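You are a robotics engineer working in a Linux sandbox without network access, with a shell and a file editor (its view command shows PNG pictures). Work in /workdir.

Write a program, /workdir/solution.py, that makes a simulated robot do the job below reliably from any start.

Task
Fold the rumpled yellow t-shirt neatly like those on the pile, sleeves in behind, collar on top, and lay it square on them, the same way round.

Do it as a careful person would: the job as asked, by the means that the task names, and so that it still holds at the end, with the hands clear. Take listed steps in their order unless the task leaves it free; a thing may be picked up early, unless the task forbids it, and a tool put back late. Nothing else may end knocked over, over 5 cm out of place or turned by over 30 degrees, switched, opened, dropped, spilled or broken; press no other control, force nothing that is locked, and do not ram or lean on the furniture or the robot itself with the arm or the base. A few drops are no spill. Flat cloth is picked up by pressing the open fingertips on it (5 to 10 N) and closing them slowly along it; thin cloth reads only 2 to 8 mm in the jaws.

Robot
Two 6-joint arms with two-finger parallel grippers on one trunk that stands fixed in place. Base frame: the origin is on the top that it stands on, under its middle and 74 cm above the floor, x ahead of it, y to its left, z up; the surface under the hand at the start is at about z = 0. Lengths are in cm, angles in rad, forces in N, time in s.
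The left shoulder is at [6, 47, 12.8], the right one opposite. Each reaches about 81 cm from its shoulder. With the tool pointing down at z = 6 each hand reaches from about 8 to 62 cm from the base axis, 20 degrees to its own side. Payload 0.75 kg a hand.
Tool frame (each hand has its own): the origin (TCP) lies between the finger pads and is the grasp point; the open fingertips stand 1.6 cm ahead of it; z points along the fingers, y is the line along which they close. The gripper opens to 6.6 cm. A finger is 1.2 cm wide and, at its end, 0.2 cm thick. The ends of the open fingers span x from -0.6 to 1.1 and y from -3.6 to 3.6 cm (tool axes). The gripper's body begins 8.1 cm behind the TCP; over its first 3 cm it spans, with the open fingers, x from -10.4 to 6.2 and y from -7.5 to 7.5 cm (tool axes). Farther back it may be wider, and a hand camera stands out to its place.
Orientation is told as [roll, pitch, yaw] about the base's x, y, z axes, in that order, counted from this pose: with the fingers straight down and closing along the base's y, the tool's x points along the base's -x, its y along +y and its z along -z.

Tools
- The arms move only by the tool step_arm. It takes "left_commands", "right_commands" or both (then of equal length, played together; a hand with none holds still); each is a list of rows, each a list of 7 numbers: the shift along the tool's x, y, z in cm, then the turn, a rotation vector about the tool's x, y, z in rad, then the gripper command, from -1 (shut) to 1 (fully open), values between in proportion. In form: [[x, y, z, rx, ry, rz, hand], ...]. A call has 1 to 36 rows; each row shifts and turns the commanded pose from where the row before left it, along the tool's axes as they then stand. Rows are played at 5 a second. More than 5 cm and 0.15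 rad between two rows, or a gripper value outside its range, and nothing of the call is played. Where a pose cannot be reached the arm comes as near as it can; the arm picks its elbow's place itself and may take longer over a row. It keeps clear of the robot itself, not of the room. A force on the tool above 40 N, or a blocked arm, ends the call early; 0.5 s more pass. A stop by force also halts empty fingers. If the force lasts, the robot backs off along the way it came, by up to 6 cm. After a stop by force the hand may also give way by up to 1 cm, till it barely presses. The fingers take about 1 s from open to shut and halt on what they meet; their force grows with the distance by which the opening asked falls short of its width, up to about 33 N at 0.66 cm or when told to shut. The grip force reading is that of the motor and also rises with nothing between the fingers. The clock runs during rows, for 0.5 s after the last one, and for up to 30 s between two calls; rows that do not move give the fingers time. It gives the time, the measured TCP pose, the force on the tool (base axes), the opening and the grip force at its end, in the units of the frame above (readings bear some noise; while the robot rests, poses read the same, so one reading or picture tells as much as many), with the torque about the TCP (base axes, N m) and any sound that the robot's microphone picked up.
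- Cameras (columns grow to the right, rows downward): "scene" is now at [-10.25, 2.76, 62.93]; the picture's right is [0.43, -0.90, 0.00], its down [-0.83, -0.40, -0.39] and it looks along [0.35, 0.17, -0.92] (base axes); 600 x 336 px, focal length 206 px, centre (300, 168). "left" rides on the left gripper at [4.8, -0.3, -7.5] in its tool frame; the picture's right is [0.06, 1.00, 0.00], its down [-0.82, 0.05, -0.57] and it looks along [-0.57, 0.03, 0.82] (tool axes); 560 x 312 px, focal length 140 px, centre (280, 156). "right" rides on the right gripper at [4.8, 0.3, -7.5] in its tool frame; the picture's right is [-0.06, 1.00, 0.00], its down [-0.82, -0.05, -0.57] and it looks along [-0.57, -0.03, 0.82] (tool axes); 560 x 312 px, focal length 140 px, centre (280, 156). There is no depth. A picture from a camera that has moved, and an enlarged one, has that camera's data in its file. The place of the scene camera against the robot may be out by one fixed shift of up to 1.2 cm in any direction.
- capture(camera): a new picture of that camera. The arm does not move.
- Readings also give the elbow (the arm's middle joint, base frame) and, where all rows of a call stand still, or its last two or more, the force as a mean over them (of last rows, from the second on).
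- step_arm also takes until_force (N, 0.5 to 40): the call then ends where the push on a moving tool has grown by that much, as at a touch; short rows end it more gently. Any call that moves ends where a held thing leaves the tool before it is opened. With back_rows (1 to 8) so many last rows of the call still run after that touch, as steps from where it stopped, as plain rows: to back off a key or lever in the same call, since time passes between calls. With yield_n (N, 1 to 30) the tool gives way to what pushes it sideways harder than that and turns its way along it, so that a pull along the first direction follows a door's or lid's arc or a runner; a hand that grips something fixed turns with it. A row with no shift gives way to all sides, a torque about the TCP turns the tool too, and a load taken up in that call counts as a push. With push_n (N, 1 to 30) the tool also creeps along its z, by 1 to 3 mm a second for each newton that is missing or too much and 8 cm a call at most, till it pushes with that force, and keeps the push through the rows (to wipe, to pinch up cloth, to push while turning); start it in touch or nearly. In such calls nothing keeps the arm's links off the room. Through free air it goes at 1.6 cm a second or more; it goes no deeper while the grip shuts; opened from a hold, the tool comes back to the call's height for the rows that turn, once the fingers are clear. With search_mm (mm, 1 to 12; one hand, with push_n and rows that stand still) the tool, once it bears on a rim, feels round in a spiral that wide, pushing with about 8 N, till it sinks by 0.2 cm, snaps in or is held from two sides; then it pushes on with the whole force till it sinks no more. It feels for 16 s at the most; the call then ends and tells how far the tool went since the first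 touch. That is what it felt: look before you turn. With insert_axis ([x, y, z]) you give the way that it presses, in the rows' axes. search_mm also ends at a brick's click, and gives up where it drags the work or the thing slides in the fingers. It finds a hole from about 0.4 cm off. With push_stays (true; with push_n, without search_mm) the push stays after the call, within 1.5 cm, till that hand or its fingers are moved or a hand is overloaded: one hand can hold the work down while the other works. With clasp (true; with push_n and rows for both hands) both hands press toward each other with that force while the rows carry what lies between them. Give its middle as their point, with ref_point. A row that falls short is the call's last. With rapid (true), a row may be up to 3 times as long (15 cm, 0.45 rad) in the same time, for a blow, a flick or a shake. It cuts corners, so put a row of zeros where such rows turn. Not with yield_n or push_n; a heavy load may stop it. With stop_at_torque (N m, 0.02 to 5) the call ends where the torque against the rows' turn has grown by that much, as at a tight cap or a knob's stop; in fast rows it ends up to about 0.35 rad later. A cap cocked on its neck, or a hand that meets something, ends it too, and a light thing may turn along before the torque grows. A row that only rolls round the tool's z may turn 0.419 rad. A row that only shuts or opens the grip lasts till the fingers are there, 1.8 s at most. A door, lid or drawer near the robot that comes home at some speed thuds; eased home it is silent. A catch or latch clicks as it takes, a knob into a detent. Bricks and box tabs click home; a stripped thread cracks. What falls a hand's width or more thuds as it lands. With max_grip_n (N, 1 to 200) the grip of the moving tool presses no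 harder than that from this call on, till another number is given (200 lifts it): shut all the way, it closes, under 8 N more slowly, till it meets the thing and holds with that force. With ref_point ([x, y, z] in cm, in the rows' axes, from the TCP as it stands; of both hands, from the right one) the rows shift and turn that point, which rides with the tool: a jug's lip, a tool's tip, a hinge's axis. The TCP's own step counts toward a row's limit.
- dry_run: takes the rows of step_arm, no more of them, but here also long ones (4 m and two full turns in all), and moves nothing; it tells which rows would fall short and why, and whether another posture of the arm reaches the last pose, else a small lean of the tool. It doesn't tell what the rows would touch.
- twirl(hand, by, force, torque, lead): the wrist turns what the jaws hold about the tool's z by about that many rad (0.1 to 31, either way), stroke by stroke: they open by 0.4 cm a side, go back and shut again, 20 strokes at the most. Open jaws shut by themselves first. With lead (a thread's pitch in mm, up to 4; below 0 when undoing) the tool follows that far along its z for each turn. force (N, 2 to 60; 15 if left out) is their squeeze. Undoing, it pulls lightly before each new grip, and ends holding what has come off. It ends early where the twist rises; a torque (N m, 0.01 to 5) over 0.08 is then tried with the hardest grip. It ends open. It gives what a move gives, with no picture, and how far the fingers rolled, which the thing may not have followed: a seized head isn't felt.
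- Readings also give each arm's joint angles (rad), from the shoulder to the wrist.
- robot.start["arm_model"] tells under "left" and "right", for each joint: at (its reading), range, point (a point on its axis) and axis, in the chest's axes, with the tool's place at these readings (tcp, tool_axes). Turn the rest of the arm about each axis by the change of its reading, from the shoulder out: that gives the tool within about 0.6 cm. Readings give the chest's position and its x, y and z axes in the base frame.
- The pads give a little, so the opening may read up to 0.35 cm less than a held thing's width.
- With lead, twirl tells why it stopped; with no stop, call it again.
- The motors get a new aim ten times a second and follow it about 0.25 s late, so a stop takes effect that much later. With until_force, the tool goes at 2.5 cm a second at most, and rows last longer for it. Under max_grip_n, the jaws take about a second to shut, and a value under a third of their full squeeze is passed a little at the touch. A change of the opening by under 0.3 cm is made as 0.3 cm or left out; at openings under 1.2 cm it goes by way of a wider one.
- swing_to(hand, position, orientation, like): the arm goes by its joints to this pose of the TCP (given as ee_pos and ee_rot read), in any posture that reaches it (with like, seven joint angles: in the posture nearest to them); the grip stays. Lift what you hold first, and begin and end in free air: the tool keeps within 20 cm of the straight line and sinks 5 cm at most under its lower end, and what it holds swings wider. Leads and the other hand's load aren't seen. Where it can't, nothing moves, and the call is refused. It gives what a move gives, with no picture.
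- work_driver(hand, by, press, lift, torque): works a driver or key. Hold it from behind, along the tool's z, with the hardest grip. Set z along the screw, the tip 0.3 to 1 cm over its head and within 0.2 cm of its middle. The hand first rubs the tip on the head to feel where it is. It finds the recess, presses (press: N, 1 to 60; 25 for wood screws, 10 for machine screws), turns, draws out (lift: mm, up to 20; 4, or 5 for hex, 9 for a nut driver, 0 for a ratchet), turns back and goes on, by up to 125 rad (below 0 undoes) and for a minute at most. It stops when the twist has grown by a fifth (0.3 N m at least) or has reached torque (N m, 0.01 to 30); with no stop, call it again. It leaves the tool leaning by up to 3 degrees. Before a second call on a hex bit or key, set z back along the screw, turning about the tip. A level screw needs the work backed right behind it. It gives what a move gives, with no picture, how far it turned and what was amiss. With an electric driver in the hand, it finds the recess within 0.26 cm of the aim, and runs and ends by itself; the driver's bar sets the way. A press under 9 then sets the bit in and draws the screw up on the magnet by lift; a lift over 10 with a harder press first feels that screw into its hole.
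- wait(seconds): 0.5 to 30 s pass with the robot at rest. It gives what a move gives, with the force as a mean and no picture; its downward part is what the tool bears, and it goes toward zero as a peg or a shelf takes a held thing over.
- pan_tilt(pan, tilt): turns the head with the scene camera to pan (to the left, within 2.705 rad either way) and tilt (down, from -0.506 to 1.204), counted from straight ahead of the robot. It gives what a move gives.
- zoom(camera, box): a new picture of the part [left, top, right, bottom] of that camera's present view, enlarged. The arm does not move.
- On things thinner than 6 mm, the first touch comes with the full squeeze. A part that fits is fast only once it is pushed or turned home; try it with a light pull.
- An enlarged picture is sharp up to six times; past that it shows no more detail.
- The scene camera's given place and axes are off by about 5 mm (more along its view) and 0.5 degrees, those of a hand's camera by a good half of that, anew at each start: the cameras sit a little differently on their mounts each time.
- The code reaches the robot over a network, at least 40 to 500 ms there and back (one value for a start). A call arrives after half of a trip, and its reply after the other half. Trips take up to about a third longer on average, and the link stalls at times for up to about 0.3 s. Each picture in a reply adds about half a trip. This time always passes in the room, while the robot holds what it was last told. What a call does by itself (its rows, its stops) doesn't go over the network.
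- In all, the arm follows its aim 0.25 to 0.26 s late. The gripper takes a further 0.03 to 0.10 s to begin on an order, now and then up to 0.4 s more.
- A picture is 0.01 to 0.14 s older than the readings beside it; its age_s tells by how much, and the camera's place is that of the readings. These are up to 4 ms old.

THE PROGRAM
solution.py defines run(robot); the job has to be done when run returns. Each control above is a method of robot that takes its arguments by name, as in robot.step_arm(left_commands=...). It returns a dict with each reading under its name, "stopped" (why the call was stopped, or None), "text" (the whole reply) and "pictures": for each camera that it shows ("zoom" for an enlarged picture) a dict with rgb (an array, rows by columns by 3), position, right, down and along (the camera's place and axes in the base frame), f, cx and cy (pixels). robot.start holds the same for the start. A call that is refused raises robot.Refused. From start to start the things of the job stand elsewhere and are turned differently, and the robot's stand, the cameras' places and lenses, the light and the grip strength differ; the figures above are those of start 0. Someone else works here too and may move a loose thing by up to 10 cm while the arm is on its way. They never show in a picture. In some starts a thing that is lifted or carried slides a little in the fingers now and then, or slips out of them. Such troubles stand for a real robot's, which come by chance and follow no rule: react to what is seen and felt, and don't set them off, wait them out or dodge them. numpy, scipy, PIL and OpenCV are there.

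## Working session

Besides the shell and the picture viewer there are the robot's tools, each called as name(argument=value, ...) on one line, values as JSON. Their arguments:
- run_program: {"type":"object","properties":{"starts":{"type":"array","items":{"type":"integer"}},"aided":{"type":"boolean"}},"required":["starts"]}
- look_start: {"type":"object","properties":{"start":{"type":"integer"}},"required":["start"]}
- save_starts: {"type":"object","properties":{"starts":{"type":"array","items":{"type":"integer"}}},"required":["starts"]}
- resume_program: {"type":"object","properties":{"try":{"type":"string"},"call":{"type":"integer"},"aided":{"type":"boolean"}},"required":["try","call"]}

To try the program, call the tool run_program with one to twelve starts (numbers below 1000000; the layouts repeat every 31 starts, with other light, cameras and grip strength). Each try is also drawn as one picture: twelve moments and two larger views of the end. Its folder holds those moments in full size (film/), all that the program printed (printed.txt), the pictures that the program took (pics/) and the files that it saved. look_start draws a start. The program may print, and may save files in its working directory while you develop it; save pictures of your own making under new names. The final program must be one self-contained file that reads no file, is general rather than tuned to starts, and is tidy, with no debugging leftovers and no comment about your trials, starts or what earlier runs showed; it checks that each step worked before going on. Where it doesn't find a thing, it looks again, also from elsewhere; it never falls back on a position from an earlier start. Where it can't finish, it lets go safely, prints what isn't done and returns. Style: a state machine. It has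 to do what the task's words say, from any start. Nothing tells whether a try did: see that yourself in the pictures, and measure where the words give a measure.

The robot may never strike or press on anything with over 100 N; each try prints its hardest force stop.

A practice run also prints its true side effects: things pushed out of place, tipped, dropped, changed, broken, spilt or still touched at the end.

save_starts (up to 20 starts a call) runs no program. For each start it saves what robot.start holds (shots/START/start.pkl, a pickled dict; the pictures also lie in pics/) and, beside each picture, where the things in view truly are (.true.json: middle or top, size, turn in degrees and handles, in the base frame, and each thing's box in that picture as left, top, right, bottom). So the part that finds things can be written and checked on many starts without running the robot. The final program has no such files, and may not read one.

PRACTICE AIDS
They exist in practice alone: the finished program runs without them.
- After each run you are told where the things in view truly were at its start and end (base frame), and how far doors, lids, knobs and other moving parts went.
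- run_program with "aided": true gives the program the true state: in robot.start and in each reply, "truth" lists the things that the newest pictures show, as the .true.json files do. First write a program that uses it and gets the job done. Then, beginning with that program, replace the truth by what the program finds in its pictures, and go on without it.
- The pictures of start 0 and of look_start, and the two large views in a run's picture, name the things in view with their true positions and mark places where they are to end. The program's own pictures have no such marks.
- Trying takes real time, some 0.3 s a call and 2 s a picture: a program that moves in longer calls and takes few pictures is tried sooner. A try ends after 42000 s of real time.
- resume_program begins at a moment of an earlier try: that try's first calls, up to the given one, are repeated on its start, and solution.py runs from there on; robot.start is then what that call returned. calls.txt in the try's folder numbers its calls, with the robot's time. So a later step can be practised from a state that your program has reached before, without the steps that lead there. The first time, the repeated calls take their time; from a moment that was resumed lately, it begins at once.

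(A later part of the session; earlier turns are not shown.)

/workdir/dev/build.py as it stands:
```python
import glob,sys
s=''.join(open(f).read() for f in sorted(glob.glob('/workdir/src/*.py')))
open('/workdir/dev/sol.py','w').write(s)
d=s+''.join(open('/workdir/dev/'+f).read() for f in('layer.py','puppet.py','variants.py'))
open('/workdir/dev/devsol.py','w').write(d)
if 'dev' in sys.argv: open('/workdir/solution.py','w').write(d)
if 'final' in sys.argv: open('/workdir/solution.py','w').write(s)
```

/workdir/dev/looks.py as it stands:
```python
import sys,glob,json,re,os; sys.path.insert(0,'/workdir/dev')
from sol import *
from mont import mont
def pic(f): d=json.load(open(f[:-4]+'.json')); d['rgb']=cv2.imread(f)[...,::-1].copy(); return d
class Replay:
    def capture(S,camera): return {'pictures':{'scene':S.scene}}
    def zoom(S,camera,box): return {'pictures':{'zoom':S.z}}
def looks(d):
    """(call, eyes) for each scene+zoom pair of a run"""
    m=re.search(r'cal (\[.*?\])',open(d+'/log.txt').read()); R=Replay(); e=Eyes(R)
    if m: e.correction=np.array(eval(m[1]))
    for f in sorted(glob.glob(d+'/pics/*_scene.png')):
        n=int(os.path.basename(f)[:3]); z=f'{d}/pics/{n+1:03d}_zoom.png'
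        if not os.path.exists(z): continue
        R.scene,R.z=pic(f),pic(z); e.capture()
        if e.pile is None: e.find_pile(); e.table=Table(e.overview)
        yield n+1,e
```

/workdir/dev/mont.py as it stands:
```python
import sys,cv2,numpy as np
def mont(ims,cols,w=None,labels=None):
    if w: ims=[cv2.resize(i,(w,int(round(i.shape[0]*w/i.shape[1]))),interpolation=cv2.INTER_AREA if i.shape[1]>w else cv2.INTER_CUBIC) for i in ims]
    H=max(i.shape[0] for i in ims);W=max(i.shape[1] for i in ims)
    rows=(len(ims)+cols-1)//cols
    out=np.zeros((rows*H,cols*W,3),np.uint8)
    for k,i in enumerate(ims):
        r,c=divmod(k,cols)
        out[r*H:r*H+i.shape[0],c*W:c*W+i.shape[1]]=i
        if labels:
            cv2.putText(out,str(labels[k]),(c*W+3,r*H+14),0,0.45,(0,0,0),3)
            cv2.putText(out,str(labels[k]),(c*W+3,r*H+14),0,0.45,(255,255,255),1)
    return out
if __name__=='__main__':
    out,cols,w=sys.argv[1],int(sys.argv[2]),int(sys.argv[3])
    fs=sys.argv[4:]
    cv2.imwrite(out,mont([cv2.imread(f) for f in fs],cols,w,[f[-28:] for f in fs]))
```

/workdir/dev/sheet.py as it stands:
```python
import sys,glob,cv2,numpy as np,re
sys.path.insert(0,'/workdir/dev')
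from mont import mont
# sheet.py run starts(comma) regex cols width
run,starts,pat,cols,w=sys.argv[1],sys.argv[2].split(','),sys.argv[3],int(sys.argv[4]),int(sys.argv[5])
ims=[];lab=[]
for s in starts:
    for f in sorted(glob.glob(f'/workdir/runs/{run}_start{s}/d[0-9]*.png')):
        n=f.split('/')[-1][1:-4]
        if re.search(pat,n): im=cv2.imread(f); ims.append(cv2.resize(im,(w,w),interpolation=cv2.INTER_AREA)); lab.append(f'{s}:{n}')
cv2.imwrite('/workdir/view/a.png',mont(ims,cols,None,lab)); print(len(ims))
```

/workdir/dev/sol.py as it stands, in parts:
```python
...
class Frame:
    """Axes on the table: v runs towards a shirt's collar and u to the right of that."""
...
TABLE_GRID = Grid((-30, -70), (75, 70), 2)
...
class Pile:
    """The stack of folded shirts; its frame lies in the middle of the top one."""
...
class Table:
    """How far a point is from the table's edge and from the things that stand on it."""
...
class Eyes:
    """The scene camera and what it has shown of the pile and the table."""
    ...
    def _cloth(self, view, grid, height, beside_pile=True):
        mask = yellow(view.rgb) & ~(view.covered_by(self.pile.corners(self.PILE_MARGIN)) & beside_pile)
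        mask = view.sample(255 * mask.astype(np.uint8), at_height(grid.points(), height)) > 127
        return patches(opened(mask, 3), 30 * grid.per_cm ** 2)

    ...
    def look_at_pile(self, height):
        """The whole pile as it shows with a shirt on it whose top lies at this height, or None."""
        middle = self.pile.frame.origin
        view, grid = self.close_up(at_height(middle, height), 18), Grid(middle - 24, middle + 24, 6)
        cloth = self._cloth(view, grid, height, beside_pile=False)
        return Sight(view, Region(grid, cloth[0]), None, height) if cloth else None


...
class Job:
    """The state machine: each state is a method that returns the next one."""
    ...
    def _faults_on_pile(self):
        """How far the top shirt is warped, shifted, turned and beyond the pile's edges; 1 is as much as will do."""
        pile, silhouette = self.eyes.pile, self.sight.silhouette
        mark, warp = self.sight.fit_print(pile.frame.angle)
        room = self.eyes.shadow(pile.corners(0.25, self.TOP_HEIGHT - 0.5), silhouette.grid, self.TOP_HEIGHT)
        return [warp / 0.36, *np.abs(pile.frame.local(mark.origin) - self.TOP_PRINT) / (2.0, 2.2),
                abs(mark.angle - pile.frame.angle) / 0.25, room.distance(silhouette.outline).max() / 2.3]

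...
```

```bash
cd /workdir; cat src/b_motion.py src/d_pattern.py
```

```text
# ---------------------------------------------------------------- motion

class Arms:
    """Moves both hands through poses, each the fingertips' place and the tool's axes in the base frame.

    Rows are queued, and flush() plays them in short calls.
    """

    ROW_SHIFT, ROW_TURN = 4.5, 0.14
    ROWS_PER_CALL, ROWS_WITH_CLOTH = 16, 9
    LARGEST_LAG, FRICTION = 5.5, 3.0

    def __init__(self, robot):
        self.robot = robot
        self.reading = robot.start
        self.rows = []
        self.aim = {side: self.pose(side) for side in SIDES}
        self.opening = {side: self.width(side) for side in SIDES}

    def pose(self, side):
        axes = Rotation.from_euler("xyz", self.reading[side + "_ee_rot"]).as_matrix() @ TOOL_DOWN
        return np.array(self.reading[side + "_ee_pos"], float) + axes @ FINGERTIP, axes

    def place(self, side):
        return self.pose(side)[0]

    def lag(self, side):
        """How far the soft joints have left a hand from its aim."""
        return self.place(side) - self.aim[side][0]

    def width(self, side):
        return float(self.reading[side + "_grip_width"])

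    def push(self, side):
        """How hard a hand that has just come down presses on what is under it."""
        return self.reading[side + "_ft_force"][2] - self.FRICTION

    def holds_cloth(self, side):
        return self.opening[side] == 0 and 0.04 < self.width(side) < 2.5

    def resync(self):
        """Starts afresh from where the hands are measured to be."""
        self.rows = []
        self.reading = self.robot.wait(seconds=0.5)
        self.aim = {side: self.pose(side) for side in SIDES}
        self.opening = {side: 0.0 if self.width(side) < 1.2 else self.width(side) for side in SIDES}

    def step(self, poses=None, openings=None):
        """Queues one row."""
        row = {}
        for side in SIDES:
            (point, axes), opening = self.aim[side], self.opening[side]
            self.aim[side] = next_point, next_axes = (poses or {}).get(side, (point, axes))
            self.opening[side] = (openings or {}).get(side, opening)
            shift = next_point - point - (next_axes - axes) @ FINGERTIP
            grip = min(2 * self.opening[side] / FULL_OPENING - 1, 1)
            command = [float(value) for value in (*(axes.T @ shift), *turn_between(axes, next_axes), grip)]
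            row[side] = command, next_point, side in (poses or {}) or side in (openings or {})
        self.rows.append(row)

    def pause(self, sides, rows):
        for _ in range(rows):
            self.step({side: self.aim[side] for side in sides})

    def work_fingers(self, openings, rows, shifts=None):
        """Queues an even change of the openings; a slight roll keeps the rows from waiting for the fingers."""
        starts = {side: (*self.aim[side], self.opening[side]) for side in openings}
        for row in range(1, rows + 1):
            roll, share = turn((0, 0, 0.004 * (row % 2))), row / rows
            self.step({side: (point + share * shifts[side] if shifts else point, axes @ roll)
                       for side, (point, axes, _) in starts.items()},
                      {side: (1 - share) * opening + share * openings[side] for side, (_, _, opening) in starts.items()})

    def flush(self):
        while self.rows:
            most = self.ROWS_WITH_CLOTH if any(0.04 < self.width(side) < 2.5 for side in SIDES) else self.ROWS_PER_CALL
            size = math.ceil(len(self.rows) / math.ceil(len(self.rows) / most))
            part, self.rows = self.rows[:size], self.rows[size:]
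            sides = [side for side in SIDES if any(row[side][2] for row in part)]
            self.reading = self.robot.step_arm(**{side + "_commands": [row[side][0] for row in part] for side in sides})
            if self.reading["stopped"]:
                raise Setback("a move was stopped: " + str(self.reading["stopped"]))
            if "out of reach" in self.reading["text"] or any(
                    np.linalg.norm(self.place(side) - part[-1][side][1]) > self.LARGEST_LAG for side in sides):
                raise Setback("a hand fell short of its pose")

    def queue(self, ways, speed=ROW_SHIFT, openings=None):
        """Queues the hands' lists of (point, axes or None) to be gone through together, at speed cm a row."""
        here = {side: self.aim[side] for side in ways}
        fine = []
        for index in range(max(map(len, ways.values()))):
            goal = {}
            for side, way in ways.items():
                point, axes = way[min(index, len(way) - 1)]
                goal[side] = np.asarray(point, float), here[side][1] if axes is None else axes
            count = 1 + int(8 * self._rows_needed(here, goal, speed))
            fine += [{side: within_reach(side, *pose) for side, pose in poses.items()}
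                     for poses in self._between(here, goal, count)]
            here = goal
        for poses, following in zip(fine, fine[1:] + [None]):
            if following is None or self._rows_needed(self.aim, following, speed) > 1:
                count = 1 + int(self._rows_needed(self.aim, poses, self.ROW_SHIFT))
                for row in self._between(self.aim, poses, count):
                    self.step(row, openings)

    def move(self, ways, speed=ROW_SHIFT, openings=None):
        self.queue(ways, speed, openings)
        self.flush()

    @staticmethod
    def _between(starts, ends, count):
        lines = {side: (*starts[side], point - starts[side][0], turn_between(starts[side][1], axes))
                 for side, (point, axes) in ends.items()}
        return [{side: (point + share * shift, axes @ turn(share * twist))
                 for side, (point, axes, shift, twist) in lines.items()} for share in np.arange(1, count + 1) / count]

    def _rows_needed(self, starts, ends, speed):
        return max(max(np.linalg.norm(point - starts[side][0]) / speed,
                       np.linalg.norm(turn_between(starts[side][1], axes)) / self.ROW_TURN)
                   for side, (point, axes) in ends.items())

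    def swing(self, side, point, axes):
        """Goes to a pose by the joints, which frees a stuck arm and makes its aim exact again."""
        angles = Rotation.from_matrix(axes @ TOOL_DOWN).as_euler("xyz")
        self.reading = self.robot.swing_to(hand=side, position=(point - axes @ FINGERTIP).tolist(),
                                           orientation=angles.tolist(), like=[0.0, -0.3, 0.0, 1.7, 0.0, 1.7, 0.0])
        self.aim[side] = (point, axes) if np.linalg.norm(self.place(side) - point) < 3 else self.pose(side)


# ---------------------------------------------------------------- the shirt's pattern

# The flat shirt (cm): u from its middle line, v from the middle of its neck.
LENGTH, HALF_WIDTH, PRINT_DEPTH = 43.2, 15.3, 14.4
CREASE, HEM_CREASE = 8.7, 8.3
HALF_OUTLINE = np.array([(0, -0.2), (5.6, 0.8), (7, -0.2), (13.2, -2.9), (24.5, -10.2), (18.8, -18.7),
                         (HALF_WIDTH, -17.2), (HALF_WIDTH, -LENGTH)])
OUTLINE = np.vstack([HALF_OUTLINE, HALF_OUTLINE[:0:-1] * (-1, 1)])
HALF_TOP = np.array([(0, -0.3), (1, -0.23), (2, -0.11), (3, 0.1), (4, 0.39), (4.5, 0.64), (5, 0.98), (5.5, 0.93),
                     (6, 0.54), (6.5, 0.06), (7, -0.19), (8, -0.66), (9, -1.12), (10, -1.53), (14, -3.5)])
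PRINT_RIMS = np.vstack([radius * direction(np.radians(np.arange(0, 360, 30))) + middle for radius, middle in
                        [(1.73, (0, 0))] + [(1.39, 4.02 * direction(petal * math.pi / 4)) for petal in range(8)]])


def tips_of(silhouette, depth=3.0):
    """The corners of a silhouette, as (index on its outline, inward direction, sharpness)."""
    outline = silhouette.outline
    step = round(depth / 0.25)
    before, after = np.roll(outline, step, 0) - outline, np.roll(outline, -step, 0) - outline
    inwards = unit(unit(before) + unit(after))
    sharpness = np.where(silhouette.distance(outline + 0.5 * (before + after)) < 0,
                         math.pi - np.arccos(np.clip((unit(before) * unit(after)).sum(1), -1, 1)), 0)
    return [(k, inwards[k], float(sharpness[k])) for k in range(len(outline))
            if sharpness[k] > 0.5 and sharpness[k] >= np.roll(sharpness, step - k)[:2 * step + 1].max()]


def likely_hems(silhouette):
    """Straight edges between two corners that may be the hem: (doubt, frame, width), the best first."""
    outline, found = silhouette.outline, []
    corners = [index for index, _, sharpness in tips_of(silhouette) if sharpness > 0.6]
    for first, second in itertools.permutations(corners, 2):
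        ring = np.roll(outline, -first, 0)
        last = (second - first) % len(outline)
        width = np.linalg.norm(ring[last] - ring[0])
        if not 23 < width < 36 or 0.25 * last > 1.3 * width:
            continue
        frame = Frame((ring[0] + ring[last]) / 2, heading(ring[last] - ring[0]) + QUARTER)
        if frame.local(silhouette.centre)[1] < 0:
            frame = Frame(frame.origin, frame.angle + math.pi)
        ring = frame.local(ring)
        doubt = ((width - 30.8) / 2.5) ** 2 + (np.abs(ring[:last, 1]).mean() / 0.9) ** 2
        doubt += excess((34 - ring[:, 1].max()) / 4) + excess((ring[:, 1].max() - 47) / 2)
        for corner, way in ((0, -1), (last, 1)):
            flank = (ring[(corner + way * np.arange(12, 76)) % len(ring)] - ring[corner]) * (-np.sign(ring[corner, 0]), 1)
            slant = np.median(np.arctan2(flank[:, 0], flank[:, 1]))
            doubt += (slant / (0.21 if slant < 0 else 0.49)) ** 2 + np.abs(flank @ direction(-slant)).mean() ** 2
        found.append((float(doubt), frame, float(width)))
    return sorted(found, key=lambda entry: entry[0])


def likely_collars(silhouette, reach=10.0):
    """The stretches of the outline that look most like the collar: (error, frame at the neck), the best first."""
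    half = HALF_TOP[HALF_TOP[:, 0] <= reach]
    top = np.vstack([half[:0:-1] * (-1, 1), half])
    before, after = np.roll(silhouette.outline, 21, 0), np.roll(silhouette.outline, -21, 0)
    ups = unit(after - before)[:, ::-1] * (-1, 1)
    ups *= np.sign(np.median(silhouette.distance(silhouette.outline + ups)))
    necks = (before + after) / 2 - 0.95 * ups
    laid = necks[:, None] + top[:, :1] * (ups[:, ::-1] * (1, -1))[:, None] + top[:, 1:] * ups[:, None]
    errors = (silhouette.distance(laid) ** 2).mean(1)
    shoulders = np.maximum(top[:, :1] * (1, -1) - 6, 0) / 4

    def residuals(values):
        bent = top * (1 + values[3] / 10, 1) + np.outer(shoulders @ values[4:], (0, 1))
        return np.concatenate([silhouette.distance(Frame(values[:2], values[2] / 8).world(bent)), 0.75 * values[3:]])

    dips = [k for k in np.argsort(errors) if errors[k] <= np.roll(errors, 10 - k)[:21].min()]
    fits = [least_squares(residuals, [*necks[k], 8 * heading(ups[k]), 0, 0, 0], max_nfev=15) for k in dips[:5]]
    return [(math.sqrt(2 * fit.cost / len(top)), Frame(fit.x[:2], fit.x[2] / 8))
            for fit in sorted(fits, key=lambda fit: fit.cost)]


def farthest(points, axis, way, marks):
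    """The indices of the points of an outline that lie farthest one way along an axis, at marks of the other axis."""
    aside = np.abs(points[:, 1 - axis] - np.reshape(marks, (-1, 1)))
    return (way * points[:, axis] - 200 * np.maximum(aside - 0.4, 0)).argmax(1)


class Edge:
    """The straight line nearest to one side of an outline between two marks, as far as that side is in plain view."""

    def __init__(self, points, plain, axis, way, low, high, usual):
        marks = np.linspace(low, high, 29)
        found = farthest(points, axis, way, marks)
        marks, values = marks[plain[found]], points[found[plain[found]], axis]
        self.seen = len(marks) > 3
        if not self.seen:
            marks, values = np.zeros(1), np.array([usual])
        first, second = np.nonzero(marks[:, None] - marks > 4)
        self.slope = float(np.median((values[second] - values[first]) / (marks[second] - marks[first]))) if len(first) > 5 else 0.0
        self.offset = float(np.median(values - self.slope * marks))
        self.roughness = float(np.sqrt(np.mean((values - self.at(marks)) ** 2)))
        self.bulge = float(np.max(way * (values - self.at(marks))))

    def at(self, mark):
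        return self.offset + self.slope * mark


class Trunk:
    """The hem and the sides of a shirt that lies face up; the sides named in folded are turned under.

    Its frame has its origin at the neck and runs along the shirt's middle line, as the open sides
    tell it, or else along the creases.
    """

    def __init__(self, outline, plain, neck, folded=()):
        frame, span = neck, {way: way * (3.0 if way in folded else 13.5) for way in (-1, 1)}
        for _ in range(4):
            self.frame, self.outline = frame, frame.local(outline)
            self.hem = Edge(self.outline, plain, 1, -1, span[-1], span[1], -LENGTH)
            self.length = -self.hem.offset
            self.sides = {way: Edge(self.outline, plain, 0, way, 3 - self.length, -4 if way in folded else 19 - self.length,
                                    way * (CREASE if way in folded else HALF_WIDTH)) for way in (-1, 1)}
            level = 8 - self.length
            span.update({way: self.sides[way].at(level - 6) - 2 * way for way in folded})
            slopes = [(side.at(level) - way * HALF_WIDTH) / level
                      for way, side in self.sides.items() if side.seen and way not in folded]
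            frame = frame.moved(twist=-math.atan(np.mean(slopes or [self.sides[way].slope for way in folded] or 0)))
        self.top = float(self.outline[:, 1].max())

    def top_at(self, u):
        return self.outline[farthest(self.outline, 1, 1, u)[0], 1]

    def edge_at(self, way, v):
        """The outermost point of one side within a finger's width of this level."""
        return np.array([way * (way * self.outline[farthest(self.outline, 0, way, v + np.linspace(-1, 1, 5)), 0]).max(), v])

    def reach(self, way, v):
        """How far out one side lies at this level."""
        return way * self.sides[way].at(v)

    def width(self, v):
        return self.reach(1, v) + self.reach(-1, v)
```

```bash
cd /workdir; cat > /tmp/chk2.py <<'EOF'
import sys; sys.path.insert(0,'/workdir/dev')
from looks import *
for d in sys.argv[1:]:
    d='/workdir/runs/'+d; log=open(d+'/log.txt').read()
    m=re.search(r'cal (\[.*?\])',log); 
    corr=np.array(eval(m[1])) if m else np.array(eval(open(d+'/states.txt').readline().split(' ',1)[1])['correction'])
    p=eval(re.findall(r'END pile (\[.*?\])',log)[-1]); R=Replay(); e=Eyes(R); e.correction=corr; e.pile=Pile(Frame(p[:2],p[2]))
    R.z=pic(sorted(glob.glob(d+'/pics/*_zoom.png'))[-1]); R.scene=pic(sorted(glob.glob(d+'/pics/*_scene.png'))[-1]); e.capture()
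    j=Job.__new__(Job); j.eyes=e; j.sight=e.look_at_pile(Job.TOP_HEIGHT); e.table=Table(e.overview)
    print(d[-12:], j.sight.print_middle is not None and np.round(j._faults_on_pile(),2), e._cloth(e.overview,TABLE_GRID,.5).__len__())
EOF
python /tmp/chk2.py 026_start{56,40,12,45,60} 025_start25; cat /tmp/allfake.txt
```

```text
/026_start56 [0.56 0.14 0.03 0.32 0.43] 0
/026_start40 [0.62 0.63 0.1  0.49 0.85] 1
/026_start12 [0.68 0.59 0.39 1.31 1.13] 0
/026_start45 [0.94 0.28 0.36 1.25 0.58] 0
/026_start60 [0.64 0.4  0.34 0.32 0.25] 0
/025_start25 [0.36 0.22 0.19 0.3  0.25] 0
```

```bash
cd /workdir; python dev/sheet.py 026 56,40,12,45,60 'end|side' 4 330; cat /tmp/allfake.txt
```

```text
17
```

View /workdir/view/a.png

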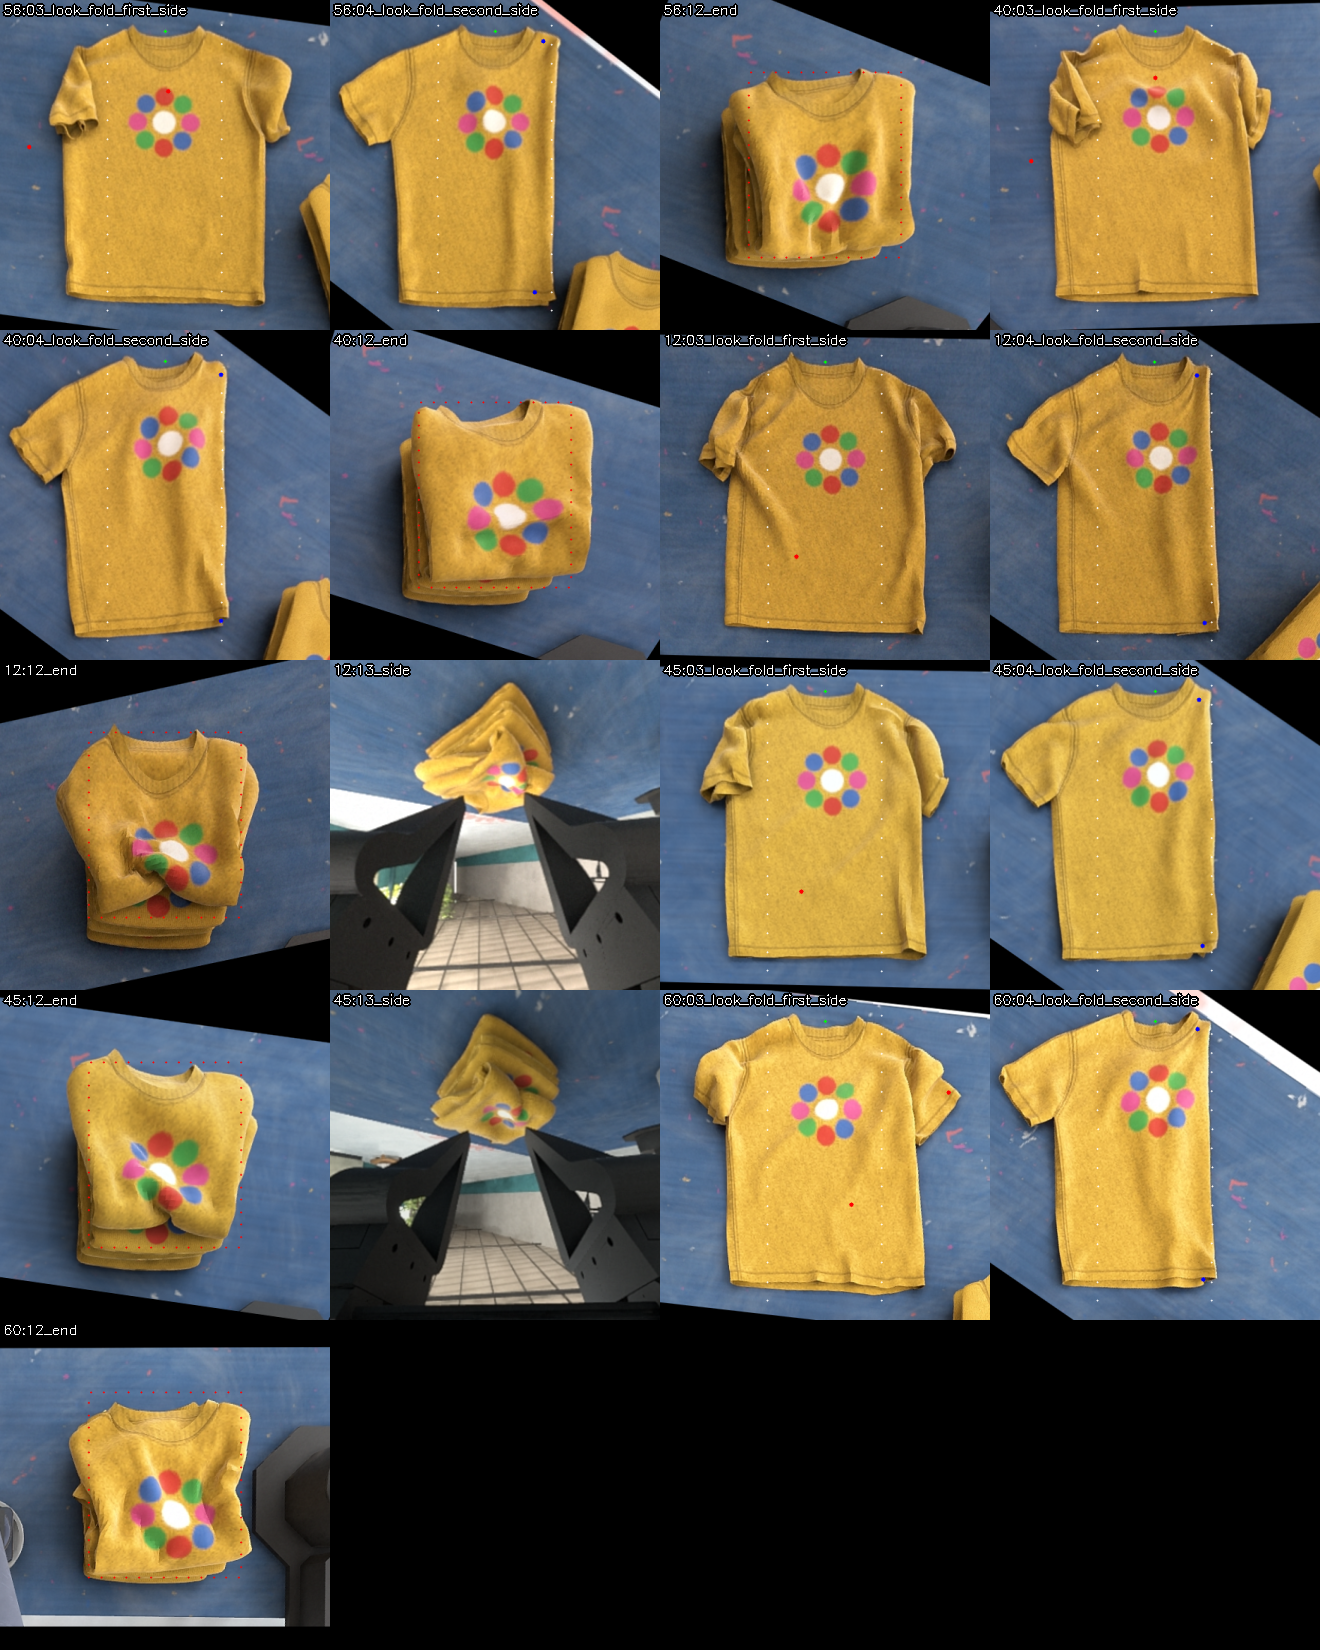

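```bash
sleep 200; cat /tmp/allfake.txt; pgrep -fa fake.py
```

```text
16 |sh 5+0 5+0 |ls 4+1 (35,10,7) |f1 3+2 1,(37,6,45) |f2 0+1 |half 0+3 |pile 0+30 |DONE 
17 |sh 8+0 7+1 |ls 7+1 (37,10,0) |f1 5+2 1,(37,10,38) |f2 0+1 |half 0+4 |pile 0+30 |DONE 
13 |sh 5+0 5+1 |ls 5+1 (35,10,7) |f1 3+2 1,(37,6,45) |f2 0+1 |half 0+3 |pile 0+20 |DONE 
14 |sh 11+0 11+0 |ls 8+1 (37,12,0) |f1 5+2 1,(35,12,38) |f2 0+0 |half 0+4 |pile 0+16 |DONE 
 0 |sh 49+3 39+1 |ls 39+4 (35,22,150) |f1 34+10 -1,(32,21,15) |f2 0+1 |half 0+4 |shift 3+3 |pile 0+15 |DONE 
11 |sh 28+1 20+1 |ls 20+2 (33,16,158) |f1 17+7 -1,(32,21,22) |f2 0+1 |half 0+3 |pile 0+11 |DONE 
28 |sh 29+1 21+1 |ls 21+2 (33,16,158) |f1 18+7 -1,(32,21,22) |f2 0+1 |half 0+3 |pile 0+11 |DONE 
 2 |sh 23+0 22+1 |ls 20+1 (37,12,0) |f1 16+7 -1,(31,19,30) |f2 0+1 |half 0+4 |pile 0+12 |DONE 
30 |sh 20+1 15+1 |ls 14+2 (31,14,150) |f1 12+3 -1,(31,19,38) |f2 0+1 |half 0+5 |pile 0+18 |DONE 
 1 |sh 62+1 62+0 |ls 47+2 (26,-15,-120) |f1 18+1 1,(17,-14,-112) |f2 4+0 |half 0+5 |pile 0+17 |DONE 
 3 |sh 39+1 38+0 |ls 30+2 (30,-15,-128) |f1 12+1 1,(17,-14,-112) |f2 4+0 |half 0+5 |pile 0+22 |DONE 
10 |sh 102+1 101+0 |ls 87+2 (30,-18,-135) |f1 66+2 1,(29,-19,-90) |f2 0+1 |half 0+7 |shift 12+3 |pile 0+17 |DONE 
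18 |sh 55+1 54+0 |ls 42+2 (24,-11,-105) |f1 13+1 1,(17,-12,-105) |f2 0+0 |half 0+4 |pile 0+42 |DONE 
23 |sh 237+25 226+12 |ls 197+5 (17,-22,-7) |f1 158+20 -1,(13,-17,-172) |f2 0+7 |half 0+6 |shift 2+2 |pile 0+13 |DONE 
```

```bash
cd /workdir; for s in 16 13 14 11 30 1 18; do echo == $s; grep -A4 LAY_ON_PILE /tmp/fake_$s.txt | grep -E 'plan|costs' | cut -c1-260; done; for s in 25 12 7; do python dev/fake.py $s "dict(TIME_LIMIT=400,verbose=2,DROOP=1.05)" 2>&1 | grep -A30 LAY_ON_PILE | grep -E 'plan|costs' | cut -c1-260; done
```

```text
== 16
   plan [0.0, 4.0, 10.0, 20.0] 30.5 droop 0.27 [] {'l': ['sw24', '46/-15/-6', '88/0/24', '60/0/0'], 'r': ['sw0', '60/-15/-0', '46/-15/-12', '32/-15/-6']} 6.1s
== 13
   plan [0.0, 4.0, 10.0, 20.0] 19.8 droop 0.42 [] {'l': ['sw-12', '46/-15/-6', '60/-30/-6', '74/0/-12'], 'r': ['sw12', '60/-15/-0', '32/0/-0', '32/-0/-6']} 3.9s
== 14
   plan [0.0, 4.0, 10.0, 20.0] 15.7 droop 0.65 [] {'l': ['sw-12', '46/-30/-6', '74/-30/0', '46/0/-6'], 'r': ['sw12', '60/-30/6', '46/-30/-0', '32/-0/-6']} 1.8s
== 11
   plan [0.0, 4.0, 10.0, 20.0] 10.6 droop 0.65 [] {'l': ['sw0', '46/-30/-6', '46/-30/-6', '32/0/-6'], 'r': ['sw0', '60/-30/-0', '46/-30/-6', '32/0/-6']} 2.7s
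== 30
   plan [0.0, 4.0, 10.0, 20.0] 18.2 droop 0.65 [] {'l': ['sw12', '32/-30/-6', '88/-30/6', '32/0/-6'], 'r': ['sw0', '60/-30/6', '32/-30/-12', '32/0/-6']} 4.1s
== 1
   plan [0.0, 4.0, 10.0, 20.0] 17.1 droop 0.65 [] {'l': ['sw12', '32/-15/-0', '32/-30/-12', '32/-15/-12'], 'r': ['sw0', '32/-30/-6', '46/-30/0', '46/0/-6']} 4.5s
== 18
   plan [0.0, 4.0, 10.0, 20.0] 41.8 droop 0.65 [] {'l': ['sw12', '32/-15/6', '32/-30/-12', '32/15/-6'], 'r': ['sw0', '32/-30/-6', '88/-45/-6', '32/15/-6']} 3.2s
   plan [0.0, 4.0, 10.0, 20.0] 14.0 droop 0.67 [] {'l': ['sw0', '46/-30/-6', '46/-30/-6', '46/0/-6'], 'r': ['sw-12', '60/-30/-0', '46/-30/-6', '32/0/-6']} 1.8s
   plan [0.0, 4.0, 10.0, 20.0] 18.4 droop 0.67 [] {'l': ['sw12', '32/-45/-6', '88/-45/6', '46/0/-6'], 'r': ['sw12', '74/-30/-0', '32/-30/-12', '32/-0/-6']} 2.5s
   plan [0.0, 4.0, 10.0, 20.0] 23.3 droop 0.67 [] {'l': ['sw12', '32/-30/-6', '74/-30/6', '32/-0/-12'], 'r': ['sw12', '74/-30/6', '32/-45/-12', '32/0/-6']} 2.5s
     costs [2. 8.]
```

```bash
cd /workdir; cat > dev/variants.py <<'EOF'


BASE = dict(air=0, verbose=1, TIME_LIMIT=210, LAST_RESTART=300, MOST_SETBACKS=3)
VAR = {k: dict(DROOP=1.05) for k in (8, 15, 26, 4, 12)}
EOF
python dev/build.py dev
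```

```text
(no output)
```

run_program(starts=[38,70,46,47,50,57,35,42,87,74,32,49], aided=true)

```text
start 38: the program ran to its end; ended at 211 s after 118 calls; force stops 0; side effects: none; picture: runs/027_start38/film.png
truly, at the start (base frame, cm): yellow t-shirt middle [12.4, 14.7, 2.6], its own corners (two of the hem, then the upper outer ends) [[14.2, 14.4, 0.1], [9.9, 19.5, 0.1], [7.2, 22.7, 0.5], [20.1, 8.6, 0.1]], the middle of its top edge [10.4, 26.1, 0.1], 24% lying open; water bottle middle [48.0, -75.0, 10.7], turned -78.0 degrees; lunch box lid middle [47.7, 66.9, 6.7], turned to -0.0 degrees (shut 0.0, open 105.0); lunch box middle [48.0, 67.0, 2.2], turned -78.0 degrees; folded yellow t-shirt middle [10.9, -20.9, 5.2], turned -122.0 degrees; folded yellow t-shirt middle [11.4, -20.3, 3.1], turned -121.0 degrees; folded yellow t-shirt middle [10.6, -20.6, 1.0], turned -124.0 degrees
truly, at the end (base frame, cm): yellow t-shirt middle [27.6, -4.5, 1.7], its own corners (two of the hem, then the upper outer ends) [[22.5, -3.5, 0.2], [28.1, -9.2, 0.1], [25.8, 3.7, 0.1], [33.9, -3.4, 1.2]], the middle of its top edge [36.3, 3.8, 0.2], 28% lying open; lunch box lid middle [47.7, 66.9, 6.7], turned to -0.0 degrees (shut 0.0, open 105.0); lid middle [48.0, -75.0, 21.0], turned -78.0 degrees; lunch box middle [48.0, 67.0, 2.2], turned -78.0 degrees; water bottle middle [48.0, -75.0, 10.7], turned -78.0 degrees; folded yellow t-shirt middle [10.9, -20.9, 5.2], turned -122.0 degrees; folded yellow t-shirt middle [11.4, -20.3, 3.1], turned -121.0 degrees; folded yellow t-shirt middle [10.6, -20.6, 1.0], turned -124.0 degrees
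truly, parts that move: lunch box lid turns from 0 (shut) to 105 (open) degrees: -0 at the start, -0 to -0 on the way, -0 at the end

start 70: the program ran to its end; ended at 254 s after 141 calls; force stops 0; side effects: none; picture: runs/027_start70/film.png
truly, at the start (base frame, cm): yellow t-shirt middle [10.9, 16.4, 2.6], its own corners (two of the hem, then the upper outer ends) [[12.5, 15.4, 0.1], [10.3, 21.7, 0.1], [8.8, 25.6, 0.5], [16.0, 7.9, 0.1]], the middle of its top edge [13.0, 27.7, 0.1], 24% lying open; lunch box lid middle [47.7, 56.9, 6.7], turned to -0.0 degrees (shut 0.0, open 105.0); folded yellow t-shirt middle [23.0, -24.3, 5.2], turned -114.0 degrees; folded yellow t-shirt middle [23.5, -23.9, 3.1], turned -113.0 degrees; folded yellow t-shirt middle [22.7, -24.0, 1.0], turned -115.0 degrees; lunch box middle [48.0, 57.0, 2.2], turned -78.0 degrees; water bottle middle [48.0, -85.0, 10.7], turned -78.0 degrees
truly, at the end (base frame, cm): yellow t-shirt middle [26.7, 21.2, 1.1], its own corners (two of the hem, then the upper outer ends) [[13.1, -1.6, 0.8], [38.0, 4.7, 0.2], [29.3, 29.5, 1.2], [29.4, 16.9, 0.1]], the middle of its top edge [31.2, 36.8, 0.2], 50% lying open; lunch box lid middle [47.7, 56.9, 6.7], turned to -0.0 degrees (shut 0.0, open 105.0); lunch box middle [48.0, 57.0, 2.2], turned -78.0 degrees; folded yellow t-shirt middle [23.0, -24.3, 5.2], turned -114.0 degrees; folded yellow t-shirt middle [23.5, -23.9, 3.1], turned -113.0 degrees; folded yellow t-shirt middle [22.7, -24.0, 1.0], turned -115.0 degrees; lid middle [48.0, -85.0, 21.0], turned -78.0 degrees; water bottle middle [48.0, -85.0, 10.7], turned -78.0 degrees
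truly, parts that move: lunch box lid turns from 0 (shut) to 105 (open) degrees: -0 at the start, -0 to -0 on the way, -0 at the end

start 46: the program ran to its end; ended at 231 s after 126 calls; force stops 0; side effects: none; picture: runs/027_start46/film.png
truly, at the start (base frame, cm): yellow t-shirt middle [18.9, 8.7, 2.6], its own corners (two of the hem, then the upper outer ends) [[20.7, 8.3, 0.1], [16.5, 13.5, 0.1], [13.8, 16.7, 0.5], [26.5, 2.4, 0.1]], the middle of its top edge [17.1, 20.1, 0.1], 24% lying open; folded yellow t-shirt middle [14.0, -22.6, 5.2], turned -88.0 degrees; folded yellow t-shirt middle [14.7, -21.9, 3.1], turned -87.0 degrees; folded yellow t-shirt middle [14.1, -22.8, 1.0], turned -90.0 degrees; lunch box lid middle [52.7, 51.9, 6.7], turned to -0.0 degrees (shut 0.0, open 105.0); lunch box middle [53.0, 52.0, 2.2], turned -78.0 degrees
truly, at the end (base frame, cm): yellow t-shirt middle [32.2, 5.7, 0.5], its own corners (two of the hem, then the upper outer ends) [[40.1, -20.3, 0.2], [56.7, 1.7, 1.1], [33.6, 22.9, 0.1], [16.9, -1.3, 0.1]], the middle of its top edge [17.6, 18.2, 0.2], 88% lying open; lunch box lid middle [52.7, 51.9, 6.7], turned to -0.0 degrees (shut 0.0, open 105.0); lunch box middle [53.0, 52.0, 2.2], turned -78.0 degrees; folded yellow t-shirt middle [14.0, -22.6, 5.2], turned -88.0 degrees; folded yellow t-shirt middle [14.7, -21.9, 3.1], turned -87.0 degrees; folded yellow t-shirt middle [14.1, -22.8, 1.0], turned -90.0 degrees
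truly, parts that move: lunch box lid turns from 0 (shut) to 105 (open) degrees: -0 at the start, -0 to -0 on the way, -0 at the end

start 47: the program ran to its end; ended at 244 s after 151 calls; force stops 0; side effects: none; picture: runs/027_start47/film.png
truly, at the start (base frame, cm): yellow t-shirt middle [16.3, 6.2, 2.6], its own corners (two of the hem, then the upper outer ends) [[17.9, 5.2, 0.1], [15.6, 11.5, 0.1], [14.1, 15.4, 0.5], [21.5, -2.2, 0.1]], the middle of its top edge [18.3, 17.5, 0.1], 24% lying open; folded yellow t-shirt middle [29.3, -32.1, 5.2], turned -109.0 degrees; folded yellow t-shirt middle [29.8, -32.0, 3.1], turned -108.0 degrees; folded yellow t-shirt middle [29.1, -32.2, 1.0], turned -111.0 degrees; lunch box lid middle [52.7, 56.9, 6.7], turned to -0.0 degrees (shut 0.0, open 105.0); lid middle [53.0, -85.0, 21.0], turned -78.0 degrees; water bottle middle [53.0, -85.0, 10.7], turned -78.0 degrees; lunch box middle [53.0, 57.0, 2.2], turned -78.0 degrees
truly, at the end (base frame, cm): yellow t-shirt middle [29.3, -8.0, 1.6], its own corners (two of the hem, then the upper outer ends) [[27.9, -1.3, 0.2], [30.1, -6.0, 0.1], [27.8, 0.2, 1.8], [34.9, -5.0, 0.5]], the middle of its top edge [36.4, 1.3, 0.2], 27% lying open; folded yellow t-shirt middle [29.3, -32.9, 5.2], turned -105.0 degrees; folded yellow t-shirt middle [29.8, -32.7, 3.1], turned -106.0 degrees; lunch box lid middle [52.7, 56.9, 6.7], turned to -0.0 degrees (shut 0.0, open 105.0); folded yellow t-shirt middle [29.1, -32.3, 1.0], turned -111.0 degrees; lunch box middle [53.0, 57.0, 2.2], turned -78.0 degrees; lid middle [53.0, -85.0, 21.0], turned -78.0 degrees
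truly, parts that move: lunch box lid turns from 0 (shut) to 105 (open) degrees: -0 at the start, -0 to -0 on the way, -0 at the end

start 50: the program ran to its end; ended at 247 s after 140 calls; force stops 0; side effects: none; picture: runs/027_start50/film.png
truly, at the start (base frame, cm): yellow t-shirt middle [3.5, 21.2, 2.6], its own corners (two of the hem, then the upper outer ends) [[5.1, 20.1, 0.1], [3.2, 26.5, 0.1], [1.9, 30.5, 0.5], [8.1, 12.4, 0.1]], the middle of its top edge [6.3, 32.3, 0.1], 24% lying open; water bottle middle [43.0, -80.0, 10.7], turned -78.0 degrees; lunch box lid middle [42.7, 61.9, 6.7], turned to -0.0 degrees (shut 0.0, open 105.0); lunch box middle [43.0, 62.0, 2.2], turned -78.0 degrees; folded yellow t-shirt middle [5.6, -21.7, 5.2], turned -96.0 degrees
truly, at the end (base frame, cm): yellow t-shirt middle [46.6, 4.5, 0.8], its own corners (two of the hem, then the upper outer ends) [[41.0, 23.3, 0.2], [37.9, 20.0, 1.6], [42.5, -9.1, 0.6], [33.0, 2.1, 0.1]], the middle of its top edge [51.7, -14.3, 0.2], 53% lying open; lunch box lid middle [42.7, 61.9, 6.7], turned to -0.0 degrees (shut 0.0, open 105.0); lunch box middle [43.0, 62.0, 2.2], turned -78.0 degrees; lid middle [43.0, -80.0, 21.0], turned -78.0 degrees; water bottle middle [43.0, -80.0, 10.7], turned -78.0 degrees; folded yellow t-shirt middle [5.6, -21.7, 5.2], turned -96.0 degrees; folded yellow t-shirt middle [6.2, -21.7, 3.1], turned -95.0 degrees
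truly, parts that move: lunch box lid turns from 0 (shut) to 105 (open) degrees: -0 at the start, -0 to -0 on the way, -0 at the end

start 57: the program ran to its end; ended at 249 s after 137 calls; force stops 0; side effects: none; picture: runs/027_start57/film.png
truly, at the start (base frame, cm): yellow t-shirt middle [10.3, 15.9, 2.6], its own corners (two of the hem, then the upper outer ends) [[12.0, 15.3, 0.1], [8.5, 21.0, 0.1], [6.3, 24.5, 0.5], [17.0, 8.7, 0.1]], the middle of its top edge [10.0, 27.4, 0.1], 24% lying open; water bottle middle [48.0, -85.0, 10.7], turned -78.0 degrees; lunch box lid middle [47.7, 56.9, 6.7], turned to -0.0 degrees (shut 0.0, open 105.0); folded yellow t-shirt middle [10.7, -20.7, 5.2], turned -60.0 degrees; folded yellow t-shirt middle [10.8, -20.4, 3.1], turned -59.0 degrees; folded yellow t-shirt middle [10.7, -21.2, 1.0], turned -61.0 degrees; lunch box middle [48.0, 57.0, 2.2], turned -78.0 degrees
truly, at the end (base frame, cm): yellow t-shirt middle [33.6, -7.5, 0.9], its own corners (two of the hem, then the upper outer ends) [[49.1, -17.9, 0.2], [32.0, -34.5, 0.3], [47.2, -6.7, 0.5], [34.0, 11.5, 0.1]], the middle of its top edge [27.6, 9.7, 2.6], 57% lying open; lunch box lid middle [47.7, 56.9, 6.7], turned to -0.0 degrees (shut 0.0, open 105.0); lunch box middle [48.0, 57.0, 2.2], turned -78.0 degrees; folded yellow t-shirt middle [10.7, -20.7, 5.2], turned -60.0 degrees; folded yellow t-shirt middle [10.8, -20.4, 3.1], turned -59.0 degrees; folded yellow t-shirt middle [10.7, -21.2, 1.0], turned -61.0 degrees; water bottle middle [48.0, -85.0, 10.7], turned -78.0 degrees
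truly, parts that move: lunch box lid turns from 0 (shut) to 105 (open) degrees: -0 at the start, -0 to -0 on the way, -0 at the end

start 35: the program ran to its end; ended at 249 s after 145 calls; force stops 0; side effects: none; picture: runs/027_start35/film.png
truly, at the start (base frame, cm): yellow t-shirt middle [19.5, 13.5, 2.6], its own corners (two of the hem, then the upper outer ends) [[21.3, 12.9, 0.1], [17.7, 18.5, 0.1], [15.3, 22.1, 0.5], [26.4, 6.4, 0.1]], the middle of its top edge [19.0, 25.0, 0.1], 24% lying open; folded yellow t-shirt middle [23.5, -18.7, 5.2], turned -112.0 degrees; folded yellow t-shirt middle [24.0, -18.4, 3.1], turned -111.0 degrees; folded yellow t-shirt middle [23.3, -18.6, 1.0], turned -113.0 degrees; water bottle middle [53.0, -85.0, 10.7], turned -78.0 degrees
truly, at the end (base frame, cm): yellow t-shirt middle [24.2, 13.2, 1.0], its own corners (two of the hem, then the upper outer ends) [[26.6, 35.2, 2.5], [38.7, 22.3, 0.7], [28.0, -5.9, 1.1], [35.6, 10.7, 0.7]], the middle of its top edge [17.8, -1.6, 1.6], 46% lying open; lunch box lid middle [52.7, 56.9, 6.7], turned to -0.0 degrees (shut 0.0, open 105.0); lunch box middle [53.0, 57.0, 2.2], turned -78.0 degrees; folded yellow t-shirt middle [23.5, -18.7, 5.2], turned -112.0 degrees; folded yellow t-shirt middle [24.0, -18.4, 3.1], turned -111.0 degrees; folded yellow t-shirt middle [23.3, -18.6, 1.0], turned -113.0 degrees; lid middle [53.0, -85.0, 21.0], turned -78.0 degrees
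truly, parts that move: lunch box lid turns from 0 (shut) to 105 (open) degrees: -0 at the start, -0 to -0 on the way, -0 at the end

start 42: the program ran to its end; ended at 227 s after 126 calls; force stops 0; side effects: none; picture: runs/027_start42/film.png
truly, at the start (base frame, cm): yellow t-shirt middle [22.9, 12.5, 2.6], its own corners (two of the hem, then the upper outer ends) [[24.6, 11.7, 0.1], [21.4, 17.6, 0.1], [19.3, 21.3, 0.5], [29.3, 4.9, 0.1]], the middle of its top edge [23.2, 24.0, 0.1], 24% lying open; water bottle middle [53.0, -80.0, 10.7], turned -78.0 degrees; folded yellow t-shirt middle [19.9, -13.5, 5.2], turned -73.0 degrees; folded yellow t-shirt middle [20.3, -12.9, 3.1], turned -72.0 degrees; folded yellow t-shirt middle [20.0, -13.4, 1.0], turned -74.0 degrees
truly, at the end (base frame, cm): yellow t-shirt middle [43.8, 21.4, 1.0], its own corners (two of the hem, then the upper outer ends) [[41.4, 1.0, 3.2], [26.8, 11.3, 0.9], [39.4, 40.9, 0.6], [35.3, 28.7, 0.2]], the middle of its top edge [57.2, 36.7, 0.2], 50% lying open; lunch box lid middle [52.7, 61.9, 6.7], turned to -0.0 degrees (shut 0.0, open 105.0); lunch box middle [53.0, 62.0, 2.2], turned -78.0 degrees; folded yellow t-shirt middle [19.9, -13.5, 5.2], turned -73.0 degrees; water bottle middle [53.0, -80.0, 10.7], turned -78.0 degrees; folded yellow t-shirt middle [20.3, -12.9, 3.1], turned -72.0 degrees; folded yellow t-shirt middle [20.0, -13.4, 1.0], turned -74.0 degrees
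truly, parts that move: lunch box lid turns from 0 (shut) to 105 (open) degrees: -0 at the start, -0 to -0 on the way, -0 at the end

start 87: the program ran to its end; ended at 215 s after 122 calls; force stops 0; side effects: none; picture: runs/027_start87/film.png
truly, at the start (base frame, cm): yellow t-shirt middle [7.6, 15.0, 2.6], its own corners (two of the hem, then the upper outer ends) [[9.4, 14.5, 0.1], [5.4, 19.9, 0.1], [2.9, 23.2, 0.5], [14.9, 8.4, 0.1]], the middle of its top edge [6.3, 26.4, 0.1], 24% lying open; lunch box lid middle [47.7, 56.9, 6.7], turned to -0.0 degrees (shut 0.0, open 105.0); folded yellow t-shirt middle [24.6, -21.5, 5.2], turned -68.0 degrees; lunch box middle [48.0, 57.0, 2.2], turned -78.0 degrees; folded yellow t-shirt middle [25.0, -21.2, 3.1], turned -67.0 degrees; folded yellow t-shirt middle [24.7, -21.8, 1.0], turned -69.0 degrees; water bottle middle [48.0, -85.0, 10.7], turned -78.0 degrees
truly, at the end (base frame, cm): yellow t-shirt middle [32.7, 11.0, 0.9], its own corners (two of the hem, then the upper outer ends) [[39.6, 16.3, 2.0], [30.7, 32.9, 0.2], [54.1, 18.7, 0.2], [16.0, -6.4, 1.7]], the middle of its top edge [40.7, -3.2, 1.1], 67% lying open; lunch box lid middle [47.7, 56.9, 6.7], turned to -0.0 degrees (shut 0.0, open 105.0); lunch box middle [48.0, 57.0, 2.2], turned -78.0 degrees; folded yellow t-shirt middle [24.6, -21.7, 5.2], turned -68.0 degrees; folded yellow t-shirt middle [24.9, -21.4, 3.1], turned -67.0 degrees; folded yellow t-shirt middle [24.7, -21.8, 1.0], turned -69.0 degrees; lid middle [48.0, -85.0, 21.0], turned -78.0 degrees; water bottle middle [48.0, -85.0, 10.7], turned -78.0 degrees
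truly, parts that move: lunch box lid turns from 0 (shut) to 105 (open) degrees: -0 at the start, -0 to -0 on the way, -0 at the end

start 74: the program ran to its end; ended at 238 s after 116 calls; force stops 0; side effects: shirt is still touched; picture: runs/027_start74/film.png
truly, at the start (base frame, cm): yellow t-shirt middle [17.2, 20.6, 2.6], its own corners (two of the hem, then the upper outer ends) [[18.6, 19.3, 0.1], [17.7, 26.0, 0.1], [17.1, 30.1, 0.5], [20.4, 11.3, 0.1]], the middle of its top edge [21.7, 31.2, 0.1], 24% lying open; folded yellow t-shirt middle [30.0, -26.0, 5.2], turned -102.0 degrees; folded yellow t-shirt middle [30.6, -26.3, 3.1], turned -101.0 degrees; folded yellow t-shirt middle [29.9, -26.6, 1.0], turned -104.0 degrees; water bottle middle [53.0, -80.0, 10.7], turned -78.0 degrees
truly, at the end (base frame, cm): yellow t-shirt middle [11.0, 13.2, 0.8], its own corners (two of the hem, then the upper outer ends) [[29.7, -0.2, 0.2], [8.2, -11.8, 1.2], [16.3, 17.2, 0.8], [18.9, 27.5, 0.1]], the middle of its top edge [1.4, 25.2, 2.2], 62% lying open; folded yellow t-shirt middle [30.0, -26.0, 5.2], turned -102.0 degrees; folded yellow t-shirt middle [30.6, -26.3, 3.1], turned -101.0 degrees; lunch box lid middle [52.7, 61.9, 6.7], turned to -0.0 degrees (shut 0.0, open 105.0); folded yellow t-shirt middle [29.9, -26.6, 1.0], turned -104.0 degrees; lunch box middle [53.0, 62.0, 2.2], turned -78.0 degrees; lid middle [53.0, -80.0, 21.0], turned -78.0 degrees; water bottle middle [53.0, -80.0, 10.7], turned -78.0 degrees
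truly, parts that move: lunch box lid turns from 0 (shut) to 105 (open) degrees: -0 at the start, -0 to -0 on the way, -0 at the end

start 32: the program ran to its end; ended at 215 s after 132 calls; force stops 0; side effects: none; picture: runs/027_start32/film.png
truly, at the start (base frame, cm): yellow t-shirt middle [17.4, -13.9, 2.6], its own corners (two of the hem, then the upper outer ends) [[15.5, -13.8, 0.1], [20.5, -18.2, 0.1], [23.7, -21.0, 0.5], [8.9, -8.9, 0.1]], the middle of its top edge [21.0, -24.8, 0.1], 24% lying open; folded yellow t-shirt middle [11.1, 22.4, 5.2], turned 106.0 degrees; folded yellow t-shirt middle [10.7, 21.6, 3.1], turned 107.0 degrees; folded yellow t-shirt middle [11.0, 22.1, 1.0], turned 104.0 degrees
truly, at the end (base frame, cm): yellow t-shirt middle [29.2, -17.7, 0.5], its own corners (two of the hem, then the upper outer ends) [[36.5, -2.5, -8.0], [22.3, -9.4, 0.2], [30.0, -22.3, 0.1], [19.5, -8.3, 0.4]], the middle of its top edge [23.2, -16.6, 2.0], 36% lying open; folded yellow t-shirt middle [11.1, 22.4, 5.2], turned 106.0 degrees; folded yellow t-shirt middle [10.7, 21.6, 3.1], turned 107.0 degrees; folded yellow t-shirt middle [11.0, 22.1, 1.0], turned 104.0 degrees

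start 49: the program ran to its end; ended at 226 s after 131 calls; force stops 0; side effects: shirt on the floor; picture: runs/027_start49/film.png
truly, at the start (base frame, cm): yellow t-shirt middle [13.4, -14.2, 2.6], its own corners (two of the hem, then the upper outer ends) [[11.5, -14.2, 0.1], [16.8, -18.3, 0.1], [20.2, -20.8, 0.5], [4.5, -9.9, 0.1]], the middle of its top edge [17.8, -24.8, 0.1], 24% lying open
truly, at the end (base frame, cm): yellow t-shirt middle [37.1, -34.1, -72.4], its own corners (two of the hem, then the upper outer ends) [[39.0, -50.0, -73.8], [42.0, -52.3, -72.9], [40.0, -18.5, -73.4], [32.5, -31.2, -73.7]], the middle of its top edge [35.7, -21.0, -73.1], 33% lying open; folded yellow t-shirt middle [3.2, 23.2, 5.2], turned 71.0 degrees; folded yellow t-shirt middle [2.7, 23.1, 3.1], turned 72.0 degrees; folded yellow t-shirt middle [3.5, 23.3, 1.0], turned 70.0 degrees
```

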